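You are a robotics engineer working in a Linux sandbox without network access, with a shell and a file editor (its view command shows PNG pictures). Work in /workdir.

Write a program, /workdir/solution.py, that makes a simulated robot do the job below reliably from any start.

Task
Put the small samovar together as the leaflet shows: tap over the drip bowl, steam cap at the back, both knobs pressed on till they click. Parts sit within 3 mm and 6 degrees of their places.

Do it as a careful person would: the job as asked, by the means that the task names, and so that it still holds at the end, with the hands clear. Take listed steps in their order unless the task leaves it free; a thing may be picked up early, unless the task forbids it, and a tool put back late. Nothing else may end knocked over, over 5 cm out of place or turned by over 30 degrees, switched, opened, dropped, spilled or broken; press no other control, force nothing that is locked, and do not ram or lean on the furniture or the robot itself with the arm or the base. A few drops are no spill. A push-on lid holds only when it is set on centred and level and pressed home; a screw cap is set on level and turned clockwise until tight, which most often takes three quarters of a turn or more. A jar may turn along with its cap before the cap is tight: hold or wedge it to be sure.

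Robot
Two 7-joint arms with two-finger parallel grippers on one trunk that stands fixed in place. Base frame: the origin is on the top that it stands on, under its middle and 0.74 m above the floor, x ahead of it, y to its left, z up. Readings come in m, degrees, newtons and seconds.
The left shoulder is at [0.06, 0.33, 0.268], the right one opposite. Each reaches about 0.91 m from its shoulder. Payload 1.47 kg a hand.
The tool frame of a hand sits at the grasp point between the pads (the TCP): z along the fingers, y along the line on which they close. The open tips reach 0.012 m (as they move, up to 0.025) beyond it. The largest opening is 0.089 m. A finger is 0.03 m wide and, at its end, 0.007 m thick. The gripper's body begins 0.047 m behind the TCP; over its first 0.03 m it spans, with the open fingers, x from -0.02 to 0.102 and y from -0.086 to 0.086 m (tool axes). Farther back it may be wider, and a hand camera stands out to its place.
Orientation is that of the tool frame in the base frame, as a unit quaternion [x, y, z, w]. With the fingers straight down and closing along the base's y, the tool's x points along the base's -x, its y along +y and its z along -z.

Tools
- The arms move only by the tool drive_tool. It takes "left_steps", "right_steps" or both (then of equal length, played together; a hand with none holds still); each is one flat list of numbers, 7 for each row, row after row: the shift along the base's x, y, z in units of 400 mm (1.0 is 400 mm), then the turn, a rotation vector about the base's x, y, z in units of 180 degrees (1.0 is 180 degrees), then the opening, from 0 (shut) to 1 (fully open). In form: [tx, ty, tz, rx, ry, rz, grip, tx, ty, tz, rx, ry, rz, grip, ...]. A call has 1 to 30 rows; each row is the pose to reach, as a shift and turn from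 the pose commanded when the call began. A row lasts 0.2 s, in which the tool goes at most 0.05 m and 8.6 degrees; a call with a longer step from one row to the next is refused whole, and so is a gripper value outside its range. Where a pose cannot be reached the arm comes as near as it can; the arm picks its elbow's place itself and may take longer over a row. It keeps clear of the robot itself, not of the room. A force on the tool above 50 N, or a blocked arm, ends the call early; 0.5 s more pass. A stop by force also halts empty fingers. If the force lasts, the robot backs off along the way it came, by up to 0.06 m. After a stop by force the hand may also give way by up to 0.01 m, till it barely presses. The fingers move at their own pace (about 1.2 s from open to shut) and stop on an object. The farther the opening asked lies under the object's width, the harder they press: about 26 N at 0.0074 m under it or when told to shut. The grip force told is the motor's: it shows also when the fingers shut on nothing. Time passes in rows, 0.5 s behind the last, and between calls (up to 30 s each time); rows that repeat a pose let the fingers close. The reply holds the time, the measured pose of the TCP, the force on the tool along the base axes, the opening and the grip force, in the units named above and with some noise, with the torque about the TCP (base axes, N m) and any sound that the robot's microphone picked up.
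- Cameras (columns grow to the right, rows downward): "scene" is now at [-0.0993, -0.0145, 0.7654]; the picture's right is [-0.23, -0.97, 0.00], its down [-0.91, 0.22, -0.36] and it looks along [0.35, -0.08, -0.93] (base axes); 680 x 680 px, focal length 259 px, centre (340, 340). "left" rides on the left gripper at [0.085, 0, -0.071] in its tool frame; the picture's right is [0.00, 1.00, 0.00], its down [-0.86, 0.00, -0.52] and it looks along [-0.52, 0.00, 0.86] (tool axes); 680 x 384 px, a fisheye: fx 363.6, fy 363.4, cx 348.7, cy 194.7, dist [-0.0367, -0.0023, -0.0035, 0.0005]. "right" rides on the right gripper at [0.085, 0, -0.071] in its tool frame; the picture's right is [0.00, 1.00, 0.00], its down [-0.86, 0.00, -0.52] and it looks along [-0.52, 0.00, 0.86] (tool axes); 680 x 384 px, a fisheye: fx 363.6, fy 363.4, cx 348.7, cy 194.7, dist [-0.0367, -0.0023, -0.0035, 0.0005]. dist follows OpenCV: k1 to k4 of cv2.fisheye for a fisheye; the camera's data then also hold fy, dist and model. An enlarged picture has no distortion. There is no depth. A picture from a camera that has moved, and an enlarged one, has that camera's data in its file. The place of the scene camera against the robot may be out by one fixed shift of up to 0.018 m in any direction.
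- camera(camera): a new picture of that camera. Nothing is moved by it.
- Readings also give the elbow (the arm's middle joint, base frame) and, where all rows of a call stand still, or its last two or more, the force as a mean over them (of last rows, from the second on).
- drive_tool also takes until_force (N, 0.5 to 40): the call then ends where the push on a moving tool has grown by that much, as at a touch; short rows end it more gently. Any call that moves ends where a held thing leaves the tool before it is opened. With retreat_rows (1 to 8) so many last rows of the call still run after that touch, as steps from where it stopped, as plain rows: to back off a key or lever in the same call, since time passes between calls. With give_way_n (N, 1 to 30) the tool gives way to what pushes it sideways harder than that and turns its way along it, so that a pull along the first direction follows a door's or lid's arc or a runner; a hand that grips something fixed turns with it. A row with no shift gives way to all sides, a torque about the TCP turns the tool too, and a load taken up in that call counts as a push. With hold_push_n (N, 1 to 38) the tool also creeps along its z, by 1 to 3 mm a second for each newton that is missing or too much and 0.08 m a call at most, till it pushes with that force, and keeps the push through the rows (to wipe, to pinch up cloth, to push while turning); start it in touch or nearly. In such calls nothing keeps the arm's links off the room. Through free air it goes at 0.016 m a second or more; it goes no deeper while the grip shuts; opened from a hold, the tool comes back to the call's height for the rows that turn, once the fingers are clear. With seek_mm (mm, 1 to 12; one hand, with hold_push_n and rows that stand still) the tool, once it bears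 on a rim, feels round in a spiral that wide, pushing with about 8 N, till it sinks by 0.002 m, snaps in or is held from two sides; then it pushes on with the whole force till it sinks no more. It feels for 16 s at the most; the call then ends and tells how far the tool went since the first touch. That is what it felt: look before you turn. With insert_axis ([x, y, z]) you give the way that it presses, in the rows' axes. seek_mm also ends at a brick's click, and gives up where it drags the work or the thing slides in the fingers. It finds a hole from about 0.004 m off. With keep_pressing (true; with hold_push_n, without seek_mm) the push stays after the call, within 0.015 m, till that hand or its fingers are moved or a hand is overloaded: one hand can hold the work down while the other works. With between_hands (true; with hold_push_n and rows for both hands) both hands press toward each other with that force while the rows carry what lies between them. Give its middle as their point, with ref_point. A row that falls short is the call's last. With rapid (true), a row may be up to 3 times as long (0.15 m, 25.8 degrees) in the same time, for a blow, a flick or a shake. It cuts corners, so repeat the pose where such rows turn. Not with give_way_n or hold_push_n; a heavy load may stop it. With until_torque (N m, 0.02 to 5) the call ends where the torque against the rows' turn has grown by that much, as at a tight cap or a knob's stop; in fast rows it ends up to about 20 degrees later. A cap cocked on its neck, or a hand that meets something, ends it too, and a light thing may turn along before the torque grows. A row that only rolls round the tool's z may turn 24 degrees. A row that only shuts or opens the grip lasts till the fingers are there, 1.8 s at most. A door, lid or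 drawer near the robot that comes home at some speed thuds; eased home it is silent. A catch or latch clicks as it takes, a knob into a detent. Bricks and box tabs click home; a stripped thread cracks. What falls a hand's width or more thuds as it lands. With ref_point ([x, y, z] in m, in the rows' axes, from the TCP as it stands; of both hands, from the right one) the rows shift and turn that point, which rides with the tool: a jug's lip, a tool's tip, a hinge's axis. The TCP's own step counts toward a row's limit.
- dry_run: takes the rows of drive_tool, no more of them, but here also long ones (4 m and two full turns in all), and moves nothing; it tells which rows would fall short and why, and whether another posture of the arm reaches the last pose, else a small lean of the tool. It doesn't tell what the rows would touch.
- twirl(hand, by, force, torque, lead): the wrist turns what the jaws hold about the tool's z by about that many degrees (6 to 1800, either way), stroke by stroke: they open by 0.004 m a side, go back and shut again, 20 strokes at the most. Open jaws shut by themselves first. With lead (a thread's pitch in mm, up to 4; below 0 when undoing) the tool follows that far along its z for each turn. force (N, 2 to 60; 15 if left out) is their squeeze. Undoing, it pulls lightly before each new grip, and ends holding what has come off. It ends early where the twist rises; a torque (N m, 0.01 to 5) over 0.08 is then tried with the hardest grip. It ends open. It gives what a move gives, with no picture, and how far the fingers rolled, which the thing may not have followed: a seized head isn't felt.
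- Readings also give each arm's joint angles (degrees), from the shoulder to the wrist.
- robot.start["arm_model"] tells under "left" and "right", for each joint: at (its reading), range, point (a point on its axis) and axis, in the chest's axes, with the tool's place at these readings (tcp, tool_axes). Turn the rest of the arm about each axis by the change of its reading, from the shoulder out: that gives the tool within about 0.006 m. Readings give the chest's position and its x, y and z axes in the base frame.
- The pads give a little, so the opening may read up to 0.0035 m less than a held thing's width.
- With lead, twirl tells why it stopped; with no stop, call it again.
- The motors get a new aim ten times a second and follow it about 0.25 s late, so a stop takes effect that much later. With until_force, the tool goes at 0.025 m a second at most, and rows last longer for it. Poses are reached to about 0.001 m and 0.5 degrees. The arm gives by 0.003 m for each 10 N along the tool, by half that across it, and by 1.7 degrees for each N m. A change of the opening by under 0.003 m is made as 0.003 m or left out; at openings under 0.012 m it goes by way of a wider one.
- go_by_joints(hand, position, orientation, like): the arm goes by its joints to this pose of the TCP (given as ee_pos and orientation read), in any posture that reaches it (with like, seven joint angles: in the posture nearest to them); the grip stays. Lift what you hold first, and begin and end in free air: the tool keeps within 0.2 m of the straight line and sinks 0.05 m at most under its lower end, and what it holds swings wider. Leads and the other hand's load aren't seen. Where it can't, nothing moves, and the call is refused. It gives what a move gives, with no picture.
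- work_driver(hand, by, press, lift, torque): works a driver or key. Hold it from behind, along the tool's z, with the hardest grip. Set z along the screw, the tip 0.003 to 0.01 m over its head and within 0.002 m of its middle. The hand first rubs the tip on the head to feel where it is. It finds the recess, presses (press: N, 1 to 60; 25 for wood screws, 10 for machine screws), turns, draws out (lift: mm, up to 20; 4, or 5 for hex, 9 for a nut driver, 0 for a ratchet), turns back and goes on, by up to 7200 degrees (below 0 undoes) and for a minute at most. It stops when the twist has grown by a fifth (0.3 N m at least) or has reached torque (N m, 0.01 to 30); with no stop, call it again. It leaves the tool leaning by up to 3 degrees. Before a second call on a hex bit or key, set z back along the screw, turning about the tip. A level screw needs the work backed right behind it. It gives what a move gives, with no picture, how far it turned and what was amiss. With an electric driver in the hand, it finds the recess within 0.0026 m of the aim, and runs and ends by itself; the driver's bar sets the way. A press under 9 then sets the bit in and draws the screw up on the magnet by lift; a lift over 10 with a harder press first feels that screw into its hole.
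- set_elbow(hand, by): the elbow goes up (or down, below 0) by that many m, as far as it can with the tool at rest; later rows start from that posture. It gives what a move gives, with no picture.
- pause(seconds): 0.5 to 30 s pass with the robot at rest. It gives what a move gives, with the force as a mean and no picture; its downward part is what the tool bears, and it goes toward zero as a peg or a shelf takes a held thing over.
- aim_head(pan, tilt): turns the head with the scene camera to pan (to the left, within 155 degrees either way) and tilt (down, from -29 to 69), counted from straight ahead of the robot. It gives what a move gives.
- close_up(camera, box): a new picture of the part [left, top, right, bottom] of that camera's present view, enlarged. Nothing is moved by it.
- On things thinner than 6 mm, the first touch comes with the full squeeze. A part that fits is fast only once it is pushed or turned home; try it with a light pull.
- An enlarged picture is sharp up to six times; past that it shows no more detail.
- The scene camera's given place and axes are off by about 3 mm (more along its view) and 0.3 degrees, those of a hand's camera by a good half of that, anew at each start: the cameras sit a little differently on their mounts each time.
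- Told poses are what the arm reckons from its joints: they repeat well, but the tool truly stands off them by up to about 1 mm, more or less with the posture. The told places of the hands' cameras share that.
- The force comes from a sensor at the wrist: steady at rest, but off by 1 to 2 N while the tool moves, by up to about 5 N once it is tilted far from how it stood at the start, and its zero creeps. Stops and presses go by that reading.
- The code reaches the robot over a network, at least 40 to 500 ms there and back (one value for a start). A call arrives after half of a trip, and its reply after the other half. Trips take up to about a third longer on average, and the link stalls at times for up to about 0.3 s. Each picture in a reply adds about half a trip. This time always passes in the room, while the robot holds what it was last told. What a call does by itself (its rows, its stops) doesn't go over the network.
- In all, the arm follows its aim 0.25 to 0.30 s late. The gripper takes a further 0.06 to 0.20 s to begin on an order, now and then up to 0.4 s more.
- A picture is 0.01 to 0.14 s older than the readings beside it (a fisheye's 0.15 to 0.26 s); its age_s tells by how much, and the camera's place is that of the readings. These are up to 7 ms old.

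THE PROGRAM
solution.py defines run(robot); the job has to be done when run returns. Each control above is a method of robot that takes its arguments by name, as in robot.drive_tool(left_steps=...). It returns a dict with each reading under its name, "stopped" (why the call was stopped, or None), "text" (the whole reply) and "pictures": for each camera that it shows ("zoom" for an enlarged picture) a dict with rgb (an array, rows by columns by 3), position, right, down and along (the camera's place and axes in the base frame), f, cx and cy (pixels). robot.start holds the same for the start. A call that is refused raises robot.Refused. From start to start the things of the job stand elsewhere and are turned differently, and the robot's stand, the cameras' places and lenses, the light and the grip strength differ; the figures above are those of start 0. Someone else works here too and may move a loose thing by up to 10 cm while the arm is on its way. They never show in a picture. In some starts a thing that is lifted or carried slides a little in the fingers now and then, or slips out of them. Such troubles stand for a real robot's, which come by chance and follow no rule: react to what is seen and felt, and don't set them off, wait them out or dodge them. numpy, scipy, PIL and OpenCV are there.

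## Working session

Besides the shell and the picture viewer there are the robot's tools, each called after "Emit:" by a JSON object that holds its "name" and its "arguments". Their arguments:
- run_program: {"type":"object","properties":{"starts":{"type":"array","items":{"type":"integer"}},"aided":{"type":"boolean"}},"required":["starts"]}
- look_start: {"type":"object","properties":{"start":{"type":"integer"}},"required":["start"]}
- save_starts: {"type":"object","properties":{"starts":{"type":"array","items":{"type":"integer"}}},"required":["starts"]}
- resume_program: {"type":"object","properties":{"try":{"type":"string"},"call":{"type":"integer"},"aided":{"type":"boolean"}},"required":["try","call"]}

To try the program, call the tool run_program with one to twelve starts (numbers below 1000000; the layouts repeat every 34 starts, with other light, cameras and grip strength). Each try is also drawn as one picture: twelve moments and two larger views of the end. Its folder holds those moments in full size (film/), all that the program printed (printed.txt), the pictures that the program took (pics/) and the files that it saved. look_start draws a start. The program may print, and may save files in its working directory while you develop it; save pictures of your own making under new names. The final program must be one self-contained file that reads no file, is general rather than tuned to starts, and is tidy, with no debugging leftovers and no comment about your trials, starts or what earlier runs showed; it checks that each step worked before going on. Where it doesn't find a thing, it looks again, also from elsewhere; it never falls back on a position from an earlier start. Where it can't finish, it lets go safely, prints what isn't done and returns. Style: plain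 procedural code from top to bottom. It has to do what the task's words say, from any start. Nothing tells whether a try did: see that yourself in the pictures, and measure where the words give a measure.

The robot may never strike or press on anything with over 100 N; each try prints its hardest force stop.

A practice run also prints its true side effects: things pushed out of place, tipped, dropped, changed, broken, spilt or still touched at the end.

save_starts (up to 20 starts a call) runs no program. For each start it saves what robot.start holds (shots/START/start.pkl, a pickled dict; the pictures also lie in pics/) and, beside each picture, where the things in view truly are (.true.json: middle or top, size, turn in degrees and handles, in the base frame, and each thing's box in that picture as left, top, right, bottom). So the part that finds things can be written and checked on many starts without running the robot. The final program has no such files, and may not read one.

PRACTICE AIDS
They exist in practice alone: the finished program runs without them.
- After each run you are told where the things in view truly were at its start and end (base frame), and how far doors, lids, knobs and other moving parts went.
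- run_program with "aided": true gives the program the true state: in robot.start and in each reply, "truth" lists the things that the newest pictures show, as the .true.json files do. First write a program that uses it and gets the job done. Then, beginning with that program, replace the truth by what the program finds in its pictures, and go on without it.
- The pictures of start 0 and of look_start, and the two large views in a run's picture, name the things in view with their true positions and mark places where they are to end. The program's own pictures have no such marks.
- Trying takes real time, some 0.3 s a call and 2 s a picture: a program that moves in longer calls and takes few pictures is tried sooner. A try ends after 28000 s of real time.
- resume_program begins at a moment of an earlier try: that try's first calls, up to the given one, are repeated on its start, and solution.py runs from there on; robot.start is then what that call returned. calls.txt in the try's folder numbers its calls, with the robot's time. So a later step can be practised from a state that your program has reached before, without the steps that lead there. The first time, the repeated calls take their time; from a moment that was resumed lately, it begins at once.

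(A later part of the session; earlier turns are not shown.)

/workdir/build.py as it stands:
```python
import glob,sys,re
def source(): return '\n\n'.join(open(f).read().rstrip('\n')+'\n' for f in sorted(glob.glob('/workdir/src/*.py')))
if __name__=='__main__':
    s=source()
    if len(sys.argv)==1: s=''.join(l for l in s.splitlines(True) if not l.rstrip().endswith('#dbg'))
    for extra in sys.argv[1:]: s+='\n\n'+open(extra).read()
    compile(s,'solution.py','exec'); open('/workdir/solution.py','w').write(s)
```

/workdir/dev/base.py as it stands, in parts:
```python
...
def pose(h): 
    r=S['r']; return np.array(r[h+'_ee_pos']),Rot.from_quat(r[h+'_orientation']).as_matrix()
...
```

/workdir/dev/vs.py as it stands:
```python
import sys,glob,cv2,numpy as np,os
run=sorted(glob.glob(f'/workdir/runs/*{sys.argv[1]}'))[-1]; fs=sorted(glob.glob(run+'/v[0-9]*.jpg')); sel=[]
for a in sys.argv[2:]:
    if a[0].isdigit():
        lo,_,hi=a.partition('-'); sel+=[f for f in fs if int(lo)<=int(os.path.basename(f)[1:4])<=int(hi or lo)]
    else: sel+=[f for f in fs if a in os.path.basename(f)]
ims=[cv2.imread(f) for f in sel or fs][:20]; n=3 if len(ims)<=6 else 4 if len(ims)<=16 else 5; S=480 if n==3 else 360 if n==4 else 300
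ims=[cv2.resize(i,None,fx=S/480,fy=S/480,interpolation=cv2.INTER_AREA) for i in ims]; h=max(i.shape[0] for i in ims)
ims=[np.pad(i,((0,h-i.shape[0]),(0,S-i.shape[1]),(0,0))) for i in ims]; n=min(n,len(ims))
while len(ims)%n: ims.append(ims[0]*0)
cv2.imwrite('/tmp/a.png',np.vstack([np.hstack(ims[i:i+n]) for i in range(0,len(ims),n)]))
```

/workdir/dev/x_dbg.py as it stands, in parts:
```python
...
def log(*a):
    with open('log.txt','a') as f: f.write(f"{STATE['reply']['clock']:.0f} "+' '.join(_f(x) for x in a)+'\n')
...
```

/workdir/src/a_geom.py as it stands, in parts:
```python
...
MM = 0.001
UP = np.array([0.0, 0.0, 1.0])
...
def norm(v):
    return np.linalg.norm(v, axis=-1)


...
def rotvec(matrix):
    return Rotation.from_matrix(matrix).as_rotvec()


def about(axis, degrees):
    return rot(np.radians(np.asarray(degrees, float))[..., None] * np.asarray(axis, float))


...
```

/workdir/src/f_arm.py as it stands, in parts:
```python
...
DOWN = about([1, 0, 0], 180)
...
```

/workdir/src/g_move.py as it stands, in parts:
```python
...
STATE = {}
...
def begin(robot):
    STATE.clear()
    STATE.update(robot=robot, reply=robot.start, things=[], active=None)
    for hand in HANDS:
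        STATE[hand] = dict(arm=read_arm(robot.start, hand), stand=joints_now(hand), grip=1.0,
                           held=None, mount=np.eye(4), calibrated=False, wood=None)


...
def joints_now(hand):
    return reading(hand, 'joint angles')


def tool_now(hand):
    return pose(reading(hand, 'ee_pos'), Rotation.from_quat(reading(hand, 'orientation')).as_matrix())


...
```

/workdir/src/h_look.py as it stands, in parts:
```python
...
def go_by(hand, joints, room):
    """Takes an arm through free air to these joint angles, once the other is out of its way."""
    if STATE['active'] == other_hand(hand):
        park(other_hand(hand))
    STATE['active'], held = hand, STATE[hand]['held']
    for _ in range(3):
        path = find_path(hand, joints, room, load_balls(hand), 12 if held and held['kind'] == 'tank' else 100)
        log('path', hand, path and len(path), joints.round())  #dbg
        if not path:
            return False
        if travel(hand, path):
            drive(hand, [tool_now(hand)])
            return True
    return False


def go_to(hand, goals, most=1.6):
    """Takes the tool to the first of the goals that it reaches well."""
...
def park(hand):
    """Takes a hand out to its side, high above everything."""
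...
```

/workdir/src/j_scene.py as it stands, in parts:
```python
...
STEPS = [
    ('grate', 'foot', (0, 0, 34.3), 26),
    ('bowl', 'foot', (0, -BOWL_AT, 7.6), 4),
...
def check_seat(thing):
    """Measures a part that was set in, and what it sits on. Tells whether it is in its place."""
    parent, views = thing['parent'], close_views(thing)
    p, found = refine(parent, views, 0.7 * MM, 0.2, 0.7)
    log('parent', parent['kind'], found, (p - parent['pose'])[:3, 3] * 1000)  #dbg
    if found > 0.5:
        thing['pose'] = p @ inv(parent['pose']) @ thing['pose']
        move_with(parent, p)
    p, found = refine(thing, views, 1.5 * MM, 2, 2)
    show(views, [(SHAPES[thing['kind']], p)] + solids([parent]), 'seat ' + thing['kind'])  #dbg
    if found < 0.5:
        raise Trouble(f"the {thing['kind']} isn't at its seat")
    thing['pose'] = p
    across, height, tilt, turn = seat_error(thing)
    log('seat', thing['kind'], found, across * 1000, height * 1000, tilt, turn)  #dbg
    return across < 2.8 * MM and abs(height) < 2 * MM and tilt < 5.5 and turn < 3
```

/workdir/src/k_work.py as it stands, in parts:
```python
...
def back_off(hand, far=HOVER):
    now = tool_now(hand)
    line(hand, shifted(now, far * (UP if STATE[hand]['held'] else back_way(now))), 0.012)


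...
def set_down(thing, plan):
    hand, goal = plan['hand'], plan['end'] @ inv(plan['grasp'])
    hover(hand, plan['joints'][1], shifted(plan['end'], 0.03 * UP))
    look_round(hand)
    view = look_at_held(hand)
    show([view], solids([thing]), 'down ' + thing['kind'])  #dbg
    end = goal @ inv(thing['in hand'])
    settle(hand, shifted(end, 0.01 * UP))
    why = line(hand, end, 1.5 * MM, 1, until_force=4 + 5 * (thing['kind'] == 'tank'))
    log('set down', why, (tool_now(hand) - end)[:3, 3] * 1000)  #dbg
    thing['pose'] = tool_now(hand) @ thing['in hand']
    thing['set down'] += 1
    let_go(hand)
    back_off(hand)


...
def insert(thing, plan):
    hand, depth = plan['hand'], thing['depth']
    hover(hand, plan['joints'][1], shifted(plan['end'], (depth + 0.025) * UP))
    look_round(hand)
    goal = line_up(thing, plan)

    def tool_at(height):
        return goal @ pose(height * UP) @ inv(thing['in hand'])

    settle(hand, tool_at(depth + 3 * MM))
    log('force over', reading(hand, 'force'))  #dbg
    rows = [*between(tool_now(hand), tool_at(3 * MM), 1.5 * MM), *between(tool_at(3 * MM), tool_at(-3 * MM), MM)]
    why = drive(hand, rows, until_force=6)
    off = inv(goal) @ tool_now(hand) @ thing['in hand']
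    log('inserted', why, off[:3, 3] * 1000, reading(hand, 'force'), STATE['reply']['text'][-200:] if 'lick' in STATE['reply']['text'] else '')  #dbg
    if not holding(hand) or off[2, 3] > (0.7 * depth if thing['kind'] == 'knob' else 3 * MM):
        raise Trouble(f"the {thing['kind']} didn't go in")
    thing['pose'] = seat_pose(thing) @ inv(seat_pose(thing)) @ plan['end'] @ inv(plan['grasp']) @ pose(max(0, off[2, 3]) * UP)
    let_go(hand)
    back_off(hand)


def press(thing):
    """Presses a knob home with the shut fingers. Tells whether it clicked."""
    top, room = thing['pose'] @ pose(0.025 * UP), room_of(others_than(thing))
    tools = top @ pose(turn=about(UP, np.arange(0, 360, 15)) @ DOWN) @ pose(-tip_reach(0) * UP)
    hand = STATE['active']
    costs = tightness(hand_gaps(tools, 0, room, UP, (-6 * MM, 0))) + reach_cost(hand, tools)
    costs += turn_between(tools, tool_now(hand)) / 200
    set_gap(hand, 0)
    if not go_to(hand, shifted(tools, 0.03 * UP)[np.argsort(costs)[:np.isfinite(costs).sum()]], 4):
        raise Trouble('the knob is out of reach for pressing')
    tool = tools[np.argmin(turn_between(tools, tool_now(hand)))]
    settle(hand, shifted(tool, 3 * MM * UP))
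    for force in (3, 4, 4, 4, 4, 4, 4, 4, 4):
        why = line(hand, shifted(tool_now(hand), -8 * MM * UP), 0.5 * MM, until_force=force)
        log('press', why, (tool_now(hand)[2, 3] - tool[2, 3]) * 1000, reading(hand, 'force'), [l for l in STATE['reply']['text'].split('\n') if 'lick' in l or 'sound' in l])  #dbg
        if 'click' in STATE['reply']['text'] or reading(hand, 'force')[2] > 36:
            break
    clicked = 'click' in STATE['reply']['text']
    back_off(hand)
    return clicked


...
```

View /tmp/a.png

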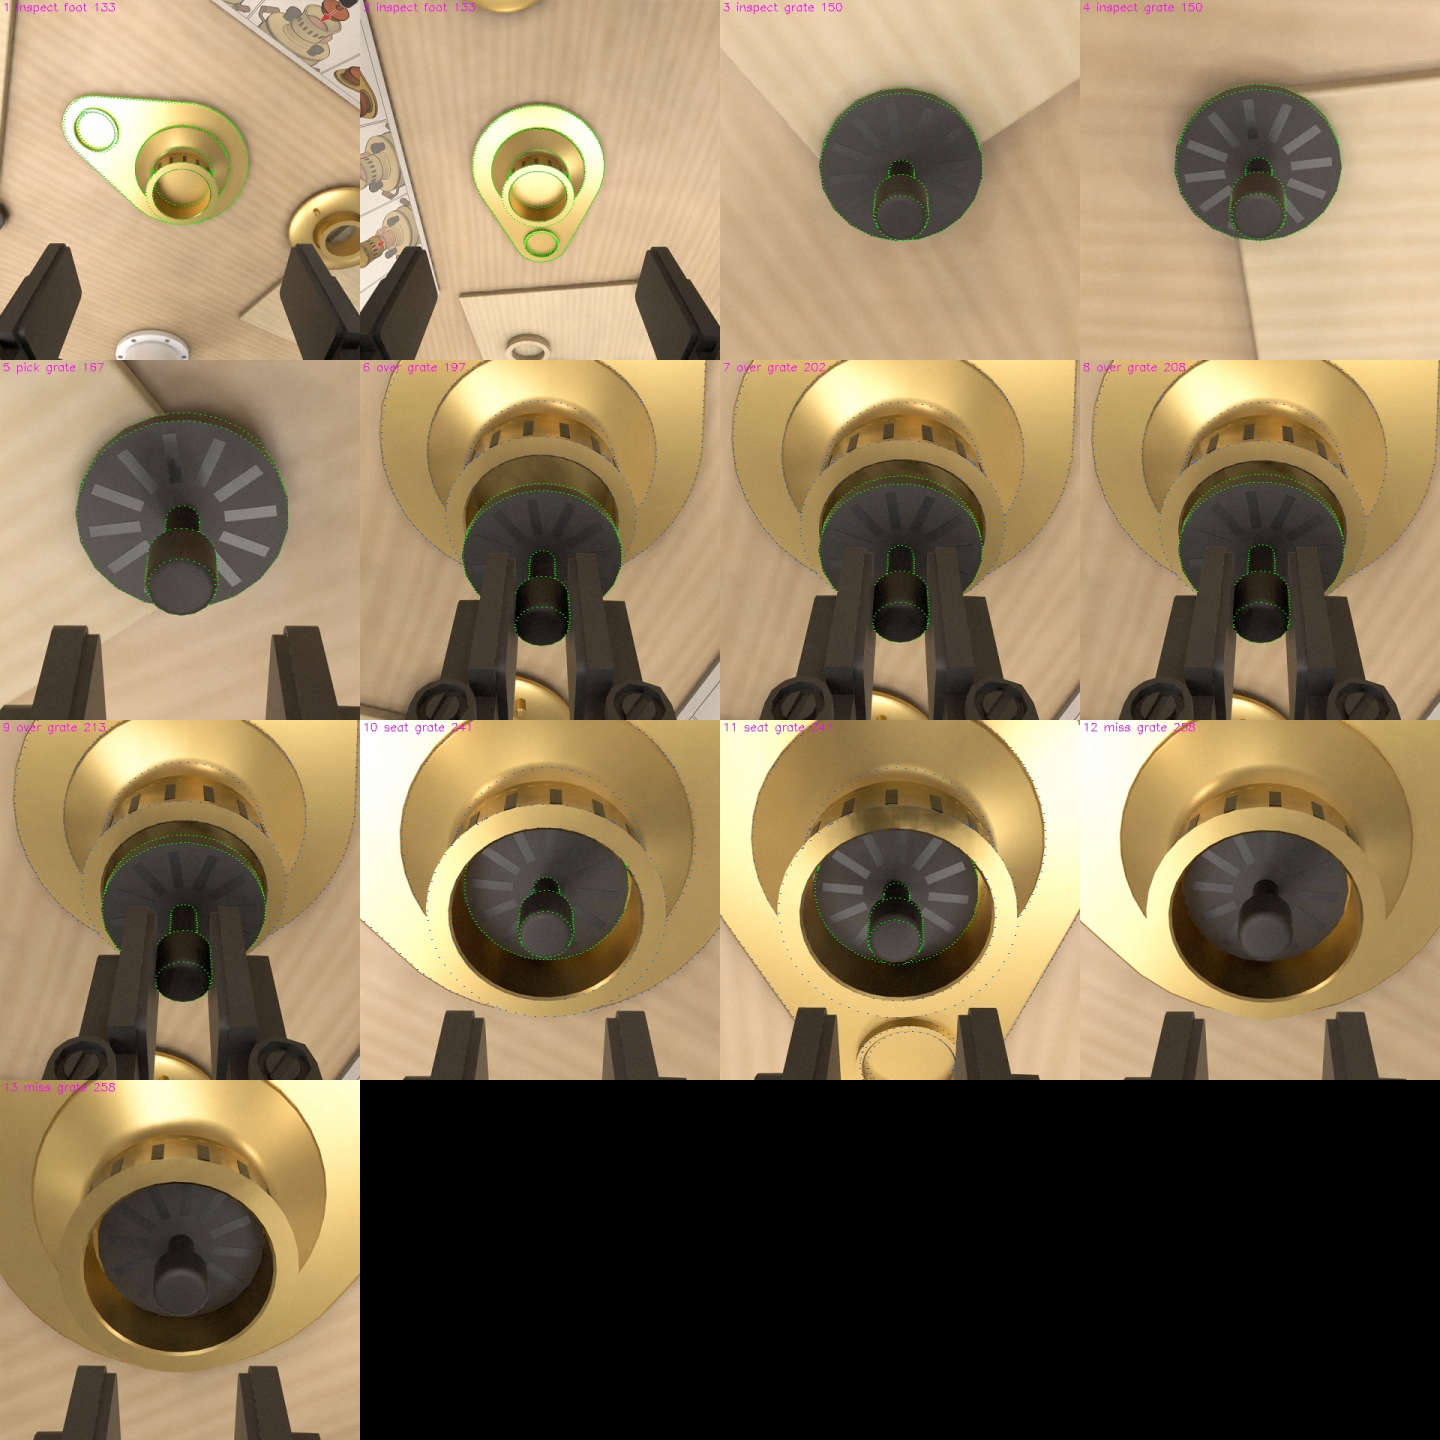

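```bash
cd /workdir && python - <<'EOF'
p='src/j_scene.py'; s=open(p).read()
s=s.replace("(0, 0, 34.3), 26","(0, 0, 36.5), 24")
s=s.replace("    return across < 2.8 * MM and","    return True  #dbg\n    return across < 2.8 * MM and")
open(p,'w').write(s)
p='src/g_move.py'; s=open(p).read()
s=s.replace("""        now = tool_now(hand)
        if norm(now""","""        now = tool_now(hand)
        log('  settle', (now - goal)[:3, 3] * 1000, np.degrees(rotvec(now[:3, :3] @ goal[:3, :3].T)))  #dbg
        if norm(now""")
open(p,'w').write(s)
p='src/h_look.py'; s=open(p).read()
s=s.replace("        log('path', hand, path and len(path), joints.round())  #dbg\n","        if not path or len(path) > 2: log('path', hand, path and len(path), joints.round())  #dbg\n")
open(p,'w').write(s)
p='src/k_work.py'; s=open(p).read()
s=s.replace("log('inserted', why,","log('inserted', why and why[:18],").replace("log('set down', why,","log('set down', why and why[:18],").replace("log('press', why,","log('press', why and why[:18],")
s=s.replace("else 3 * MM):","else 5 * MM):")
open(p,'w').write(s)
EOF
python build.py dev/x_dbg.py
```

```text
(no output)
```

Emit:
{"name": "run_program", "arguments": {"starts": [2]}}

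```text
start 2: the program ran to its end; ended at 559 s after 303 calls; force stops 0; side effects: sam key is still touched; picture: runs/013_start2/film.png
truly, at the start (base frame, m): samovar foot middle [0.388, -0.168, 0.03], turned -177.0 degrees; samovar tank middle [0.382, 0.233, 0.089], turned 86.0 degrees; drip bowl middle [0.229, 0.204, 0.024], turned -125.0 degrees; fire grate middle [0.225, -0.024, 0.026], turned -143.0 degrees; tap plug middle [0.505, -0.642, 0.036], turned 101.0 degrees; samovar cover middle [0.419, -0.396, 0.022], turned 80.0 degrees; steam cap middle [0.228, -0.541, 0.021], turned -62.0 degrees; samovar crown middle [0.394, -0.521, 0.029], turned 48.0 degrees; flue damper middle [0.224, -0.614, 0.029], turned -57.0 degrees; cover knob middle [0.29, -0.455, 0.018], turned 79.0 degrees; cover knob middle [0.289, -0.527, 0.018], turned 55.0 degrees; samovar leaflet middle [0.628, -0.215, 0.133], turned -90.0 degrees; samovar tank board middle [0.34, 0.111, 0.011], turned -83.0 degrees; samovar parts board middle [0.361, -0.537, 0.015], turned -92.0 degrees
truly, at the end (base frame, m): samovar foot middle [0.388, -0.168, 0.03], turned -177.0 degrees; samovar tank middle [0.389, -0.174, 0.128], turned -177.0 degrees; drip bowl middle [0.385, -0.101, 0.022], turned 29.0 degrees; tap plug middle [0.12, -0.659, 0.331], turned -170.0 degrees; samovar cover middle [0.419, -0.396, 0.022], turned 80.0 degrees; steam cap middle [0.228, -0.541, 0.021], turned -62.0 degrees; samovar crown middle [0.394, -0.521, 0.029], turned 48.0 degrees; flue damper middle [0.224, -0.614, 0.029], turned -57.0 degrees; cover knob middle [0.29, -0.455, 0.018], turned 79.0 degrees; cover knob middle [0.289, -0.527, 0.018], turned 55.0 degrees; samovar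 parts board middle [0.361, -0.537, 0.015], turned -92.0 degrees
the plug didn't go in
not done: plug, cover, cap, knob, knob, crown, damper
```

```bash
cd /workdir/runs/013_start2 && grep -v survey log.txt; python /workdir/dev/vs.py 013_start2 over_tank seat_tank over_plug seat_bowl pick_plug
```

```text
5 path left 4 [-83 -27 2.00 121 1.00 86 -1.00]
133 inspect foot 2 0.90 0.89 [0.3898 -0.1981 -0.0007 t0.4 y-177.5]
151 inspect grate 2 0.91 0.91 [0.2250 -0.0235 0.0093 t0.3 y0.0]
151 plan grate right 0.27 True 0.34 0.44 [0.39 -0.20 0.08]
161 before grasp 0.93 [0.12 0.26 0.04]
164   settle [-0.16 -0.45 0.14] [0.10 -0.25 -0.07]
166   settle [0.24 0.45 0.24] [0.13 0.16 -0.07]
167   settle [0.04 -0.45 0.04] [0.13 0.16 -0.07]
170 at grasp [-0.14 -0.06 -0.34] 0.57
172 gripped 14.70 14.80 [-0.40 0.30 0.50]
174 path right 4 [23 -13.00 -1.00 148 -1.00 45 -100]
183   settle [0.08 -0.03 0.66] [-0.08 0.15 -0.01]
185   settle [-0.22 0.07 -0.04] [-0.08 0.15 -0.01]
185 held 0.88 [0.02 0.08 1.08] [0.06 -0.16 -0.00]
185 target 0.81 [0.08 -0.08 -0.02]
187   settle [0.17 -0.32 -0.20] [0.09 -0.09 0.04]
188   settle [0.17 -0.32 -0.00] [0.09 -0.09 0.04]
190   settle [0.37 0.78 -0.20] [0.09 -0.09 0.04]
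190 held 0.85 [-0.11 -0.38 -0.04] [-0.01 0.02 0.00]
190 target 0.82 [-0.12 -0.26 0.06]
192   settle [-1.26 -0.13 0.08] [-0.32 0.14 0.05]
194   settle [0.34 -0.13 -0.02] [0.08 -0.08 0.05]
195   settle [0.34 -0.13 -0.02] [0.08 -0.08 0.05]
195 held 0.89 [0.23 0.34 -0.45] [0.01 0.17 0.00]
195 target 0.84 [0.07 0.23 0.16]
197   settle [-0.41 0.47 -0.04] [0.19 0.00 0.08]
199   settle [0.89 0.27 -0.54] [-0.17 0.07 -0.43]
200   settle [-0.51 -0.63 0.46] [-0.22 0.23 0.08]
200 force over [0.00 -0.20 -0.30]
206 inserted stopped in row 24  [0.47 0.20 0.46] [-0.30 -0.40 0.70] 
224 parent foot 0.76 [0.13 0.38 0.77]
224 seat grate 0.93 0.72 -0.21 0.19 0
224 path right 4 [68 24 5.00 105 -3.00 51 14.00]
242 inspect bowl 2 0.88 0.85 [0.2288 0.2034 0.0096 t0.6 y0.0]
242 plan bowl right 0.48 True 0.58 0.23 [0.39 -0.10 0.05]
242 path right 3 [72 26 1.00 105 -1.00 49 118]
253 path right 4 [72 26 1.00 105 -1.00 49 118]
263 before grasp 0.90 [0.22 -0.21 0.55]
267   settle [0.14 -0.24 -0.03] [0.12 0.09 -0.17]
268   settle [0.14 -0.14 0.07] [0.12 0.09 0.41]
269   settle [0.14 -0.14 0.07] [0.12 0.09 -0.17]
272 at grasp [-0.07 0.04 -0.07] 0.22
274 gripped 54.90 55.60 [0.10 0.20 0.20]
277 path right 4 [37 2.00 -2.00 143 -0.00 35 -72]
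296   settle [-0.62 0.34 0.66] [-0.00 -0.16 0.36]
298   settle [0.68 -0.16 -0.14] [0.08 0.35 -0.21]
299   settle [-0.52 -0.06 -0.24] [-0.09 -0.09 -0.21]
299 held 0.91 [-0.12 -0.19 0.01] [0.15 -0.21 0.00]
299 target 0.74 [-0.77 0.56 0.08]
302   settle [-0.44 -0.02 -0.24] [0.19 -0.07 0.30]
303   settle [0.86 0.88 0.56] [-0.31 0.01 -0.27]
304   settle [-0.44 -0.32 -0.24] [0.19 -0.07 0.30]
304 held 0.90 [-0.27 0.03 0.06] [-0.06 -0.05 -0.00]
304 target 0.73 [-0.18 0.15 0.15]
307   settle [-0.19 -0.71 -0.45] [0.17 -0.13 0.13]
308   settle [0.11 0.49 0.35] [-0.09 0.48 -0.44]
310   settle [0.11 0.39 0.05] [-0.34 -0.05 0.13]
310 held 0.91 [-0.02 -0.12 0.23] [0.02 0.02 -0.00]
310 target 0.73 [-0.10 0.14 0.04]
312   settle [0.23 -0.88 -0.72] [0.16 -0.10 0.07]
313   settle [0.23 0.42 0.38] [0.16 -0.10 0.07]
315   settle [0.23 0.32 0.28] [0.16 -0.10 0.07]
315 force over [-0.10 -0.30 0.00]
318 inserted stopped in row 10  [-0.17 0.19 0.68] [-0.30 -0.40 1.00] 
335 parent foot 0.79 [-0.06 0.28 -0.46]
335 seat bowl 0.89 0.45 0.68 0.31 0
362 inspect tank 2 0.85 0.89 [0.3575 0.2346 0.0093 t0.1 y86.5]
362 plan tank left 0.89 True 0.07 0.29 [0.39 -0.20 0.21]
376 before grasp 0.93 [0.14 0.12 -0.35]
380   settle [0.29 -0.66 -0.69] [-0.06 -0.11 -0.07]
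381   settle [-0.71 0.84 0.71] [-0.06 -0.11 0.01]
383   settle [0.29 -0.26 0.41] [-0.06 -0.11 -0.07]
386 at grasp [0.37 0.01 0.49] 0.40
388 gripped 39.90 39.50 [0.60 -0.10 0.40]
402   settle [0.46 0.46 -0.29] [-0.09 -0.09 0.24]
403   settle [-0.04 -0.54 -0.29] [0.02 -0.09 0.24]
405   settle [0.26 0.46 0.51] [0.13 0.49 -0.22]
405 held 0.92 [0.06 -1.11 -0.33] [0.45 0.34 -0.07]
405 target 0.95 [-0.36 0.19 0.00]
407   settle [-0.11 -0.25 0.34] [0.02 -0.20 -0.22]
408   settle [-0.01 -0.15 -0.76] [0.02 -0.19 0.24]
410   settle [-0.11 -0.25 0.44] [0.12 0.38 -0.22]
410 held 0.91 [0.12 0.14 -0.23] [-0.09 0.02 0.05]
410 target 0.97 [0.04 -0.10 0.00]
412   settle [0.00 -0.05 0.37] [-0.18 -0.22 0.12]
414   settle [0.10 -0.05 -0.53] [-0.07 -0.11 0.12]
415   settle [-0.10 -0.15 -0.13] [0.04 0.24 0.12]
415 held 0.91 [-0.74 0.11 0.10] [0.03 -0.13 -0.09]
415 target 0.94 [-0.35 0.09 0.01]
418   settle [-0.03 0.37 -0.04] [-0.05 0.02 -0.29]
419   settle [-0.33 -0.43 0.06] [0.42 -0.19 0.17]
420   settle [0.27 0.67 -0.04] [-0.05 0.02 0.17]
420 held 0.92 [0.44 0.30 -0.14] [-0.09 0.03 0.05]
420 target 0.99 [0.30 0.08 0.00]
423   settle [-0.16 -0.33 0.20] [-0.14 -0.01 -0.36]
424   settle [-0.26 -0.43 -0.70] [-0.14 -0.01 0.10]
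426   settle [0.34 0.67 1.00] [-0.14 -0.01 0.10]
426 force over [-0.20 -0.10 -5.30]
431 inserted stopped in row 21  [-0.27 -0.36 -0.30] [0.30 -0.80 -3.90] 
462 parent foot 0.97 [0.10 -0.56 -0.35]
462 seat tank 0.89 0.68 -0.54 0.21 0.66
478 inspect plug 2 0.84 0.86 [0.5056 -0.6420 0.0083 t0.3 y101.3]
478 plan plug right 0.74 True 0.27 0.05 [0.39 -0.11 0.14]
486 before grasp 0.87 [-0.16 -0.06 0.13]
489   settle [-0.05 0.41 -0.59] [0.07 -0.19 0.26]
490   settle [-0.15 -0.69 0.61] [-0.33 0.35 -0.20]
492   settle [-0.35 0.31 -0.29] [-0.05 -0.20 -0.20]
495 at grasp [-0.62 0.16 0.49] 0.43
497 gripped 26.20 26.80 [0.00 -0.20 0.40]
499 path right 4 [32 -12.00 2.00 137 0.00 55 -60]
518   settle [0.17 -0.61 -0.59] [-0.17 0.05 0.33]
520   settle [0.27 0.49 0.51] [-0.17 0.05 0.33]
521   settle [-0.93 -0.11 -0.89] [0.24 -0.02 -0.32]
521 held 0.85 [0.38 -0.12 -0.50] [0.05 0.18 -1.99]
521 target 0.64 [-0.23 0.18 0.15]
524   settle [0.14 -0.45 0.15] [-0.26 -0.13 -0.06]
525   settle [0.44 0.45 0.45] [0.47 0.12 -0.14]
526   settle [0.24 -0.25 0.45] [-0.26 -0.29 0.43]
526 held 0.87 [0.12 0.08 -0.26] [0.02 -0.34 -0.50]
526 target 0.62 [0.27 0.05 0.07]
529   settle [-0.01 0.27 -0.45] [0.12 0.15 -0.26]
530   settle [0.09 0.27 -0.35] [0.12 0.15 -0.26]
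532   settle [-0.11 -0.83 0.45] [-0.12 -0.42 0.31]
532 held 0.86 [0.27 -0.45 -0.15] [0.10 -0.06 -0.45]
532 target 0.63 [-0.29 0.16 0.02]
534   settle [0.34 0.34 0.18] [0.06 0.26 0.08]
535   settle [0.34 0.34 0.18] [-0.10 0.26 0.08]
537   settle [-1.06 0.24 -0.62] [-0.10 -0.23 -0.00]
537 held 0.85 [-0.12 0.45 -0.31] [-0.12 -0.14 -0.12]
537 target 0.67 [0.23 -0.00 0.07]
539   settle [0.44 0.18 0.62] [-0.10 0.15 -0.46]
540   settle [0.14 -0.82 -0.58] [0.30 0.07 0.02]
542   settle [0.24 0.18 0.12] [-0.34 -0.42 0.02]
542 force over [0.10 -0.20 0.10]
546 inserted stopped in row 18  [1.01 2.64 6.02] [0.20 -0.80 1.80] 
546 TROUBLE the plug didn't go in
548 path right 4 [-79 -27 -1.00 121 -0.00 86 1.00]
```

View /tmp/a.png

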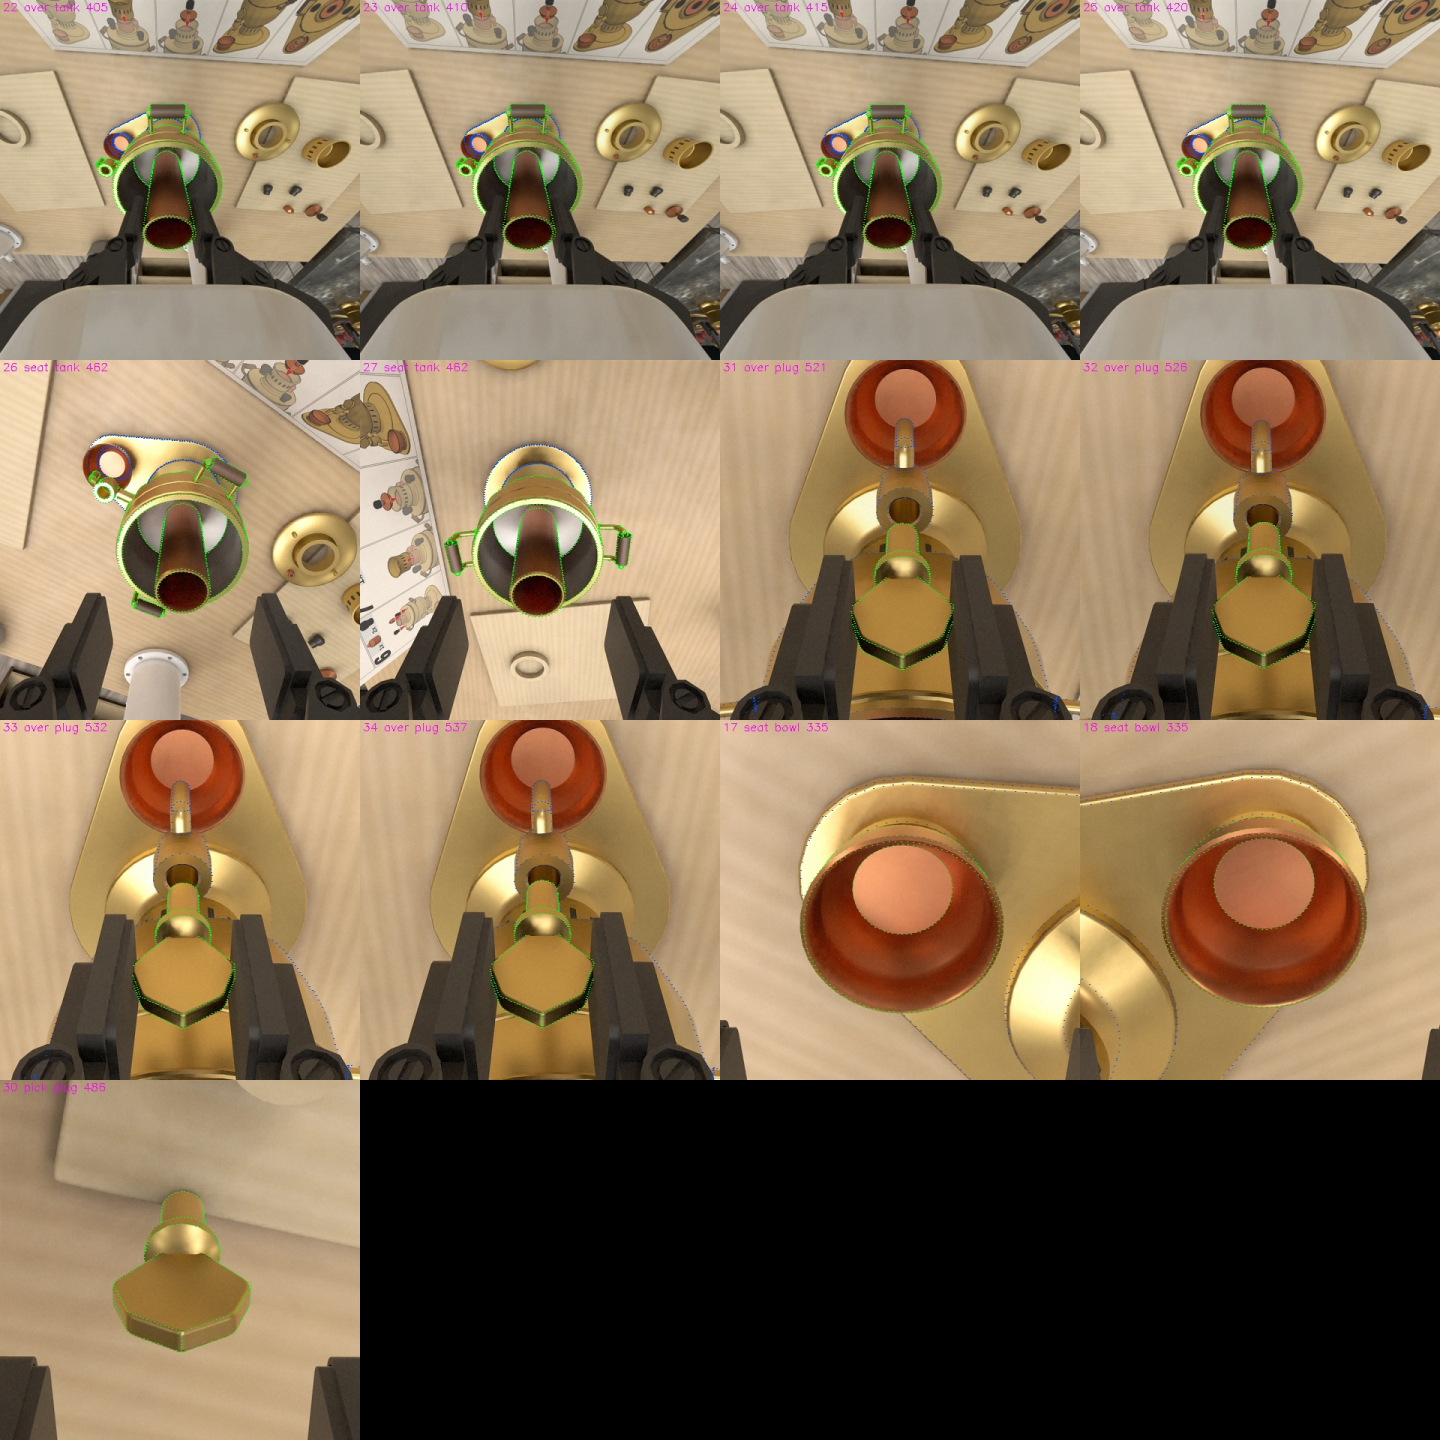

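```bash
cd /workdir && tail -22 runs/013_start2/calls.txt | cut -c1-100 | head -16; cat > dev/x_small.py <<'EOF'
def run(robot):
    begin(robot); h='right'; park('left')
    go_to(h,[pose([.39,-.11,.28],about(UP,90)@DOWN)]); base=tool_now(h); cmd=np.zeros(3); out=[]
    def step(d,n=1,rest=1,tag='',**o):
        nonlocal cmd
        d=np.array(d)*MM; rows=[[*(d*(k+1)/n/.4),0,0,0,1] for k in range(n)]; rows+=[rows[-1]]*rest
        STATE['reply']=robot.drive_tool(right_steps=np.ravel(rows).tolist(),**o); cmd=cmd+d; now=tool_now(h)
        log(tag,cmd*1000,'res',(now[:3,3]-base[:3,3]-cmd)*1000,np.degrees(rotvec(now[:3,:3]@base[:3,:3].T)),' '.join(f'{v:.1f}' for v in joints_now(h)))
    step([0,0,0])
    for a in range(2):
        for s in (1,1,1,1,-1,-1,-1,-1,-1,-1,1,1): step(np.eye(3)[a]*s*.4,tag='xy'[a])
    for i in range(3): step([0,0,-10],7,0,'down')
    for i in range(3): step([0,0,-10],7,0,'downF',until_force=6)
    step([0,0,0],1,3,'rest'); step([0,0,60],5,1,'up')
    for i in range(8): step([0,0,-3],2,0,'d3')
    log(STATE['reply']['text'])
EOF
python build.py dev/x_dbg.py dev/x_small.py
```

```text
281 523.5 s drive_tool
282 524.9 s drive_tool
283 526.3 s drive_tool
284 526.8 s close_up
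285 528.7 s drive_tool
286 530.1 s drive_tool
287 531.5 s drive_tool
288 532.0 s close_up
289 533.9 s drive_tool
290 535.3 s drive_tool
291 536.7 s drive_tool
292 537.2 s close_up
293 539.1 s drive_tool
294 540.5 s drive_tool
295 541.9 s drive_tool
296 546.5 s drive_tool
```

Emit:
{"name": "run_program", "arguments": {"starts": [2], "aided": true}}

```text
start 2: the program ran to its end; ended at 89 s after 53 calls; force stops 0; side effects: none; picture: runs/014_start2/film.png
truly, at the start (base frame, m): samovar foot middle [0.388, -0.168, 0.03], turned -177.0 degrees; samovar tank middle [0.382, 0.233, 0.089], turned 86.0 degrees; drip bowl middle [0.229, 0.204, 0.024], turned -125.0 degrees; fire grate middle [0.225, -0.024, 0.026], turned -143.0 degrees; tap plug middle [0.505, -0.642, 0.036], turned 101.0 degrees; samovar cover middle [0.419, -0.396, 0.022], turned 80.0 degrees; steam cap middle [0.228, -0.541, 0.021], turned -62.0 degrees; samovar crown middle [0.394, -0.521, 0.029], turned 48.0 degrees; flue damper middle [0.224, -0.614, 0.029], turned -57.0 degrees; cover knob middle [0.29, -0.455, 0.018], turned 79.0 degrees; cover knob middle [0.289, -0.527, 0.018], turned 55.0 degrees; samovar leaflet middle [0.628, -0.215, 0.133], turned -90.0 degrees; samovar tank board middle [0.34, 0.111, 0.011], turned -83.0 degrees; samovar parts board middle [0.361, -0.537, 0.015], turned -92.0 degrees
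truly, at the end (base frame, m): samovar foot middle [0.388, -0.168, 0.03], turned -177.0 degrees; samovar tank middle [0.382, 0.233, 0.089], turned 86.0 degrees; drip bowl middle [0.229, 0.204, 0.024], turned -125.0 degrees; fire grate middle [0.225, -0.024, 0.026], turned -143.0 degrees; tap plug middle [0.505, -0.642, 0.036], turned 101.0 degrees; samovar cover middle [0.419, -0.396, 0.022], turned 80.0 degrees; steam cap middle [0.228, -0.541, 0.021], turned -62.0 degrees; samovar crown middle [0.394, -0.521, 0.029], turned 48.0 degrees; flue damper middle [0.224, -0.614, 0.029], turned -57.0 degrees; cover knob middle [0.29, -0.455, 0.018], turned 79.0 degrees; cover knob middle [0.289, -0.527, 0.018], turned 55.0 degrees; samovar leaflet middle [0.628, -0.215, 0.133], turned -90.0 degrees; samovar tank board middle [0.34, 0.111, 0.011], turned -83.0 degrees
```

```bash
cd /workdir && cat runs/014_start2/log.txt | cut -c1-140 | head -60
```

```text
0 path left 3 [-67 -28 -10.00 121 -4.00 86 5.00]
12 path right 4 [33 -16.00 0.00 125 0.00 71 -56]
25  [0.00 0.00 0.00] res [0.00 0.00 0.00] [0.00 0.00 0.00] 30.6 -15.7 2.8 124.6 0.6 71.0 -56.7
27 x [0.40 0.00 0.00] res [-0.40 0.00 0.00] [0.00 0.00 0.00] 30.7 -15.7 2.8 124.6 0.6 71.0 -56.7
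28 x [0.80 0.00 0.00] res [-0.80 0.00 0.00] [0.00 0.00 0.00] 30.6 -15.7 2.8 124.6 0.6 71.0 -56.7
30 x [1.20 0.00 0.00] res [-0.20 -0.50 0.00] [0.00 0.00 0.00] 30.6 -15.6 2.7 124.5 0.6 70.9 -56.8
31 x [1.60 0.00 0.00] res [-0.70 -0.50 0.00] [0.00 0.00 0.00] 30.6 -15.6 2.7 124.5 0.6 70.9 -56.8
32 x [1.20 0.00 0.00] res [-0.30 -0.50 0.00] [0.00 0.00 0.00] 30.6 -15.6 2.7 124.5 0.6 70.9 -56.8
34 x [0.80 0.00 0.00] res [0.10 -0.50 0.00] [0.00 0.00 0.00] 30.6 -15.6 2.7 124.5 0.6 70.9 -56.8
35 x [0.40 0.00 0.00] res [-0.50 -0.10 -0.10] [0.00 0.00 0.00] 30.6 -15.7 2.8 124.6 0.6 71.0 -56.7
37 x [0.00 0.00 0.00] res [-0.00 -0.10 0.00] [0.00 0.00 0.00] 30.6 -15.7 2.8 124.6 0.6 71.0 -56.7
38 x [-0.40 0.00 0.00] res [0.40 -0.10 0.00] [0.00 0.00 0.00] 30.6 -15.7 2.8 124.6 0.6 71.0 -56.7
40 x [-0.80 0.00 0.00] res [-0.20 0.00 -0.10] [0.00 0.00 0.00] 30.7 -15.8 2.8 124.7 0.6 71.0 -56.6
41 x [-0.40 0.00 0.00] res [-0.50 0.00 -0.10] [0.00 0.00 0.00] 30.7 -15.8 2.8 124.7 0.6 71.0 -56.6
42 x [0.00 0.00 0.00] res [0.10 -0.30 0.00] [0.00 0.00 0.00] 30.6 -15.7 2.8 124.6 0.6 70.9 -56.7
44 y [0.00 0.40 0.00] res [-0.10 -0.60 -0.10] [0.00 0.00 0.00] 30.6 -15.7 2.8 124.6 0.6 70.9 -56.7
45 y [0.00 0.80 0.00] res [-0.00 -1.00 -0.10] [0.00 0.00 0.00] 30.6 -15.7 2.8 124.6 0.6 70.9 -56.7
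47 y [0.00 1.20 0.00] res [0.30 -0.10 0.00] [0.00 0.00 0.00] 30.7 -15.5 2.9 124.5 0.6 70.9 -56.6
48 y [0.00 1.60 0.00] res [0.30 -0.60 0.00] [0.00 0.00 0.00] 30.7 -15.6 2.8 124.5 0.6 70.9 -56.6
50 y [0.00 1.20 0.00] res [0.30 -0.20 0.00] [0.00 0.00 0.00] 30.7 -15.6 2.8 124.5 0.6 70.9 -56.6
51 y [0.00 0.80 0.00] res [0.30 0.20 0.00] [0.00 0.00 0.00] 30.7 -15.6 2.8 124.5 0.6 70.9 -56.6
52 y [0.00 0.40 0.00] res [-0.10 -0.60 -0.20] [0.00 0.00 0.00] 30.6 -15.7 2.8 124.6 0.6 70.9 -56.7
54 y [0.00 0.00 0.00] res [-0.10 -0.10 -0.20] [0.00 0.00 0.00] 30.6 -15.7 2.8 124.6 0.6 70.9 -56.7
55 y [0.00 -0.40 0.00] res [-0.20 -0.70 0.70] [0.00 0.00 0.00] 30.6 -15.9 2.7 124.6 0.6 71.1 -56.8
56 y [0.00 -0.80 0.00] res [-0.20 -0.30 0.70] [0.00 0.00 0.00] 30.6 -15.9 2.7 124.6 0.6 71.1 -56.8
58 y [0.00 -0.40 0.00] res [-0.20 -0.70 0.70] [0.00 0.00 0.00] 30.6 -15.9 2.7 124.6 0.6 71.1 -56.8
59 y [0.00 0.00 0.00] res [-0.10 0.10 1.00] [0.00 0.00 0.00] 30.6 -15.7 2.8 124.5 0.6 71.1 -56.7
62 down [0.00 0.00 -10.00] res [0.10 0.20 0.80] [0.00 0.00 0.00] 30.6 -15.4 2.8 125.9 0.6 69.4 -56.7
64 down [0.00 0.00 -20] res [-0.30 -0.60 0.30] [0.00 0.00 0.00] 30.6 -15.3 2.9 127.4 0.6 67.7 -56.7
67 down [0.00 0.00 -30] res [-0.10 -0.40 0.30] [0.00 0.00 0.00] 30.6 -14.9 2.9 128.7 0.6 66.0 -56.7
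69 downF [0.00 0.00 -40] res [-0.50 -0.30 0.00] [0.00 0.00 0.00] 30.6 -14.4 3.0 130.0 0.6 64.3 -56.7
71 downF [0.00 0.00 -50] res [-0.10 -0.20 0.50] [0.00 0.00 0.00] 30.5 -13.9 3.0 131.2 0.6 62.6 -56.7
74 downF [0.00 0.00 -60] res [-0.20 -0.40 0.20] [0.00 0.00 0.00] 30.5 -13.4 3.0 132.4 0.6 60.9 -56.6
76 rest [0.00 0.00 -60] res [-0.20 -0.30 0.50] [0.00 0.00 0.00] 30.5 -13.4 3.0 132.4 0.6 60.9 -56.7
78 up [0.00 0.00 -0.00] res [-0.50 -0.20 0.40] [0.00 0.00 0.00] 30.4 -15.8 3.0 124.6 0.7 71.0 -56.8
79 d3 [0.00 0.00 -3.00] res [-0.40 -0.50 -0.10] [0.00 0.00 0.00] 30.4 -15.7 3.1 125.1 0.7 70.5 -56.8
81 d3 [0.00 0.00 -6.00] res [-0.50 -0.40 0.10] [0.00 0.00 0.00] 30.4 -15.7 3.1 125.5 0.7 70.0 -56.8
82 d3 [0.00 0.00 -9.00] res [-0.60 -0.10 0.50] [0.00 0.00 0.00] 30.4 -15.6 3.1 125.9 0.7 69.6 -56.8
84 d3 [0.00 0.00 -12.00] res [-0.40 -0.10 0.30] [0.00 0.00 0.00] 30.3 -15.5 3.1 126.3 0.7 69.0 -56.7
85 d3 [0.00 0.00 -15.00] res [-0.30 0.10 0.00] [0.00 0.00 0.00] 30.3 -15.4 3.1 126.7 0.7 68.5 -56.7
86 d3 [0.00 0.00 -18.00] res [-0.20 -0.00 0.00] [0.00 0.00 0.00] 30.3 -15.2 3.1 127.1 0.7 68.0 -56.7
88 d3 [0.00 0.00 -21] res [-0.10 -0.10 0.00] [0.00 0.00 0.00] 30.3 -15.1 3.1 127.5 0.7 67.5 -56.7
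89 d3 [0.00 0.00 -24] res [-0.10 -0.10 0.20] [0.00 0.00 0.00] 30.3 -15.0 3.2 127.9 0.7 67.0 -56.7
89 clock: 89.2
left_ee_pos: [0.12, 0.6596, 0.3602]
left_orientation: [0.766, 0.643, 0.0, -0.001]
left_force: [0.1, 0.0, -0.1]
left_wrist_torque: [0.0, 0.02, 0.01]
left_width: 0.0889
left_gripper_force: 0.0
left_joint angles: [-67.0, -27.8, -9.3, 121.1, -4.4, 86.3, 5.1]
left_elbow: [0.0168, 0.25, 0.5512]
right_ee_pos: [0.3903, -0.1099, 0.2561]
right_orientation: [0.708, 0.706, 0.001, 0.002]
right_force: [0.0, 0.0, 0.0]
right_wrist_torque: [0.0, 0.0, 0.0]
right_width: 0.0889
right_gripper_force: 0.1
right_joint angles: [30.3, -15.0, 3.2, 127.9, 0.7, 67.0, -56.7]
right_elbow: [0.0371, -0.3401, 0.565]
```

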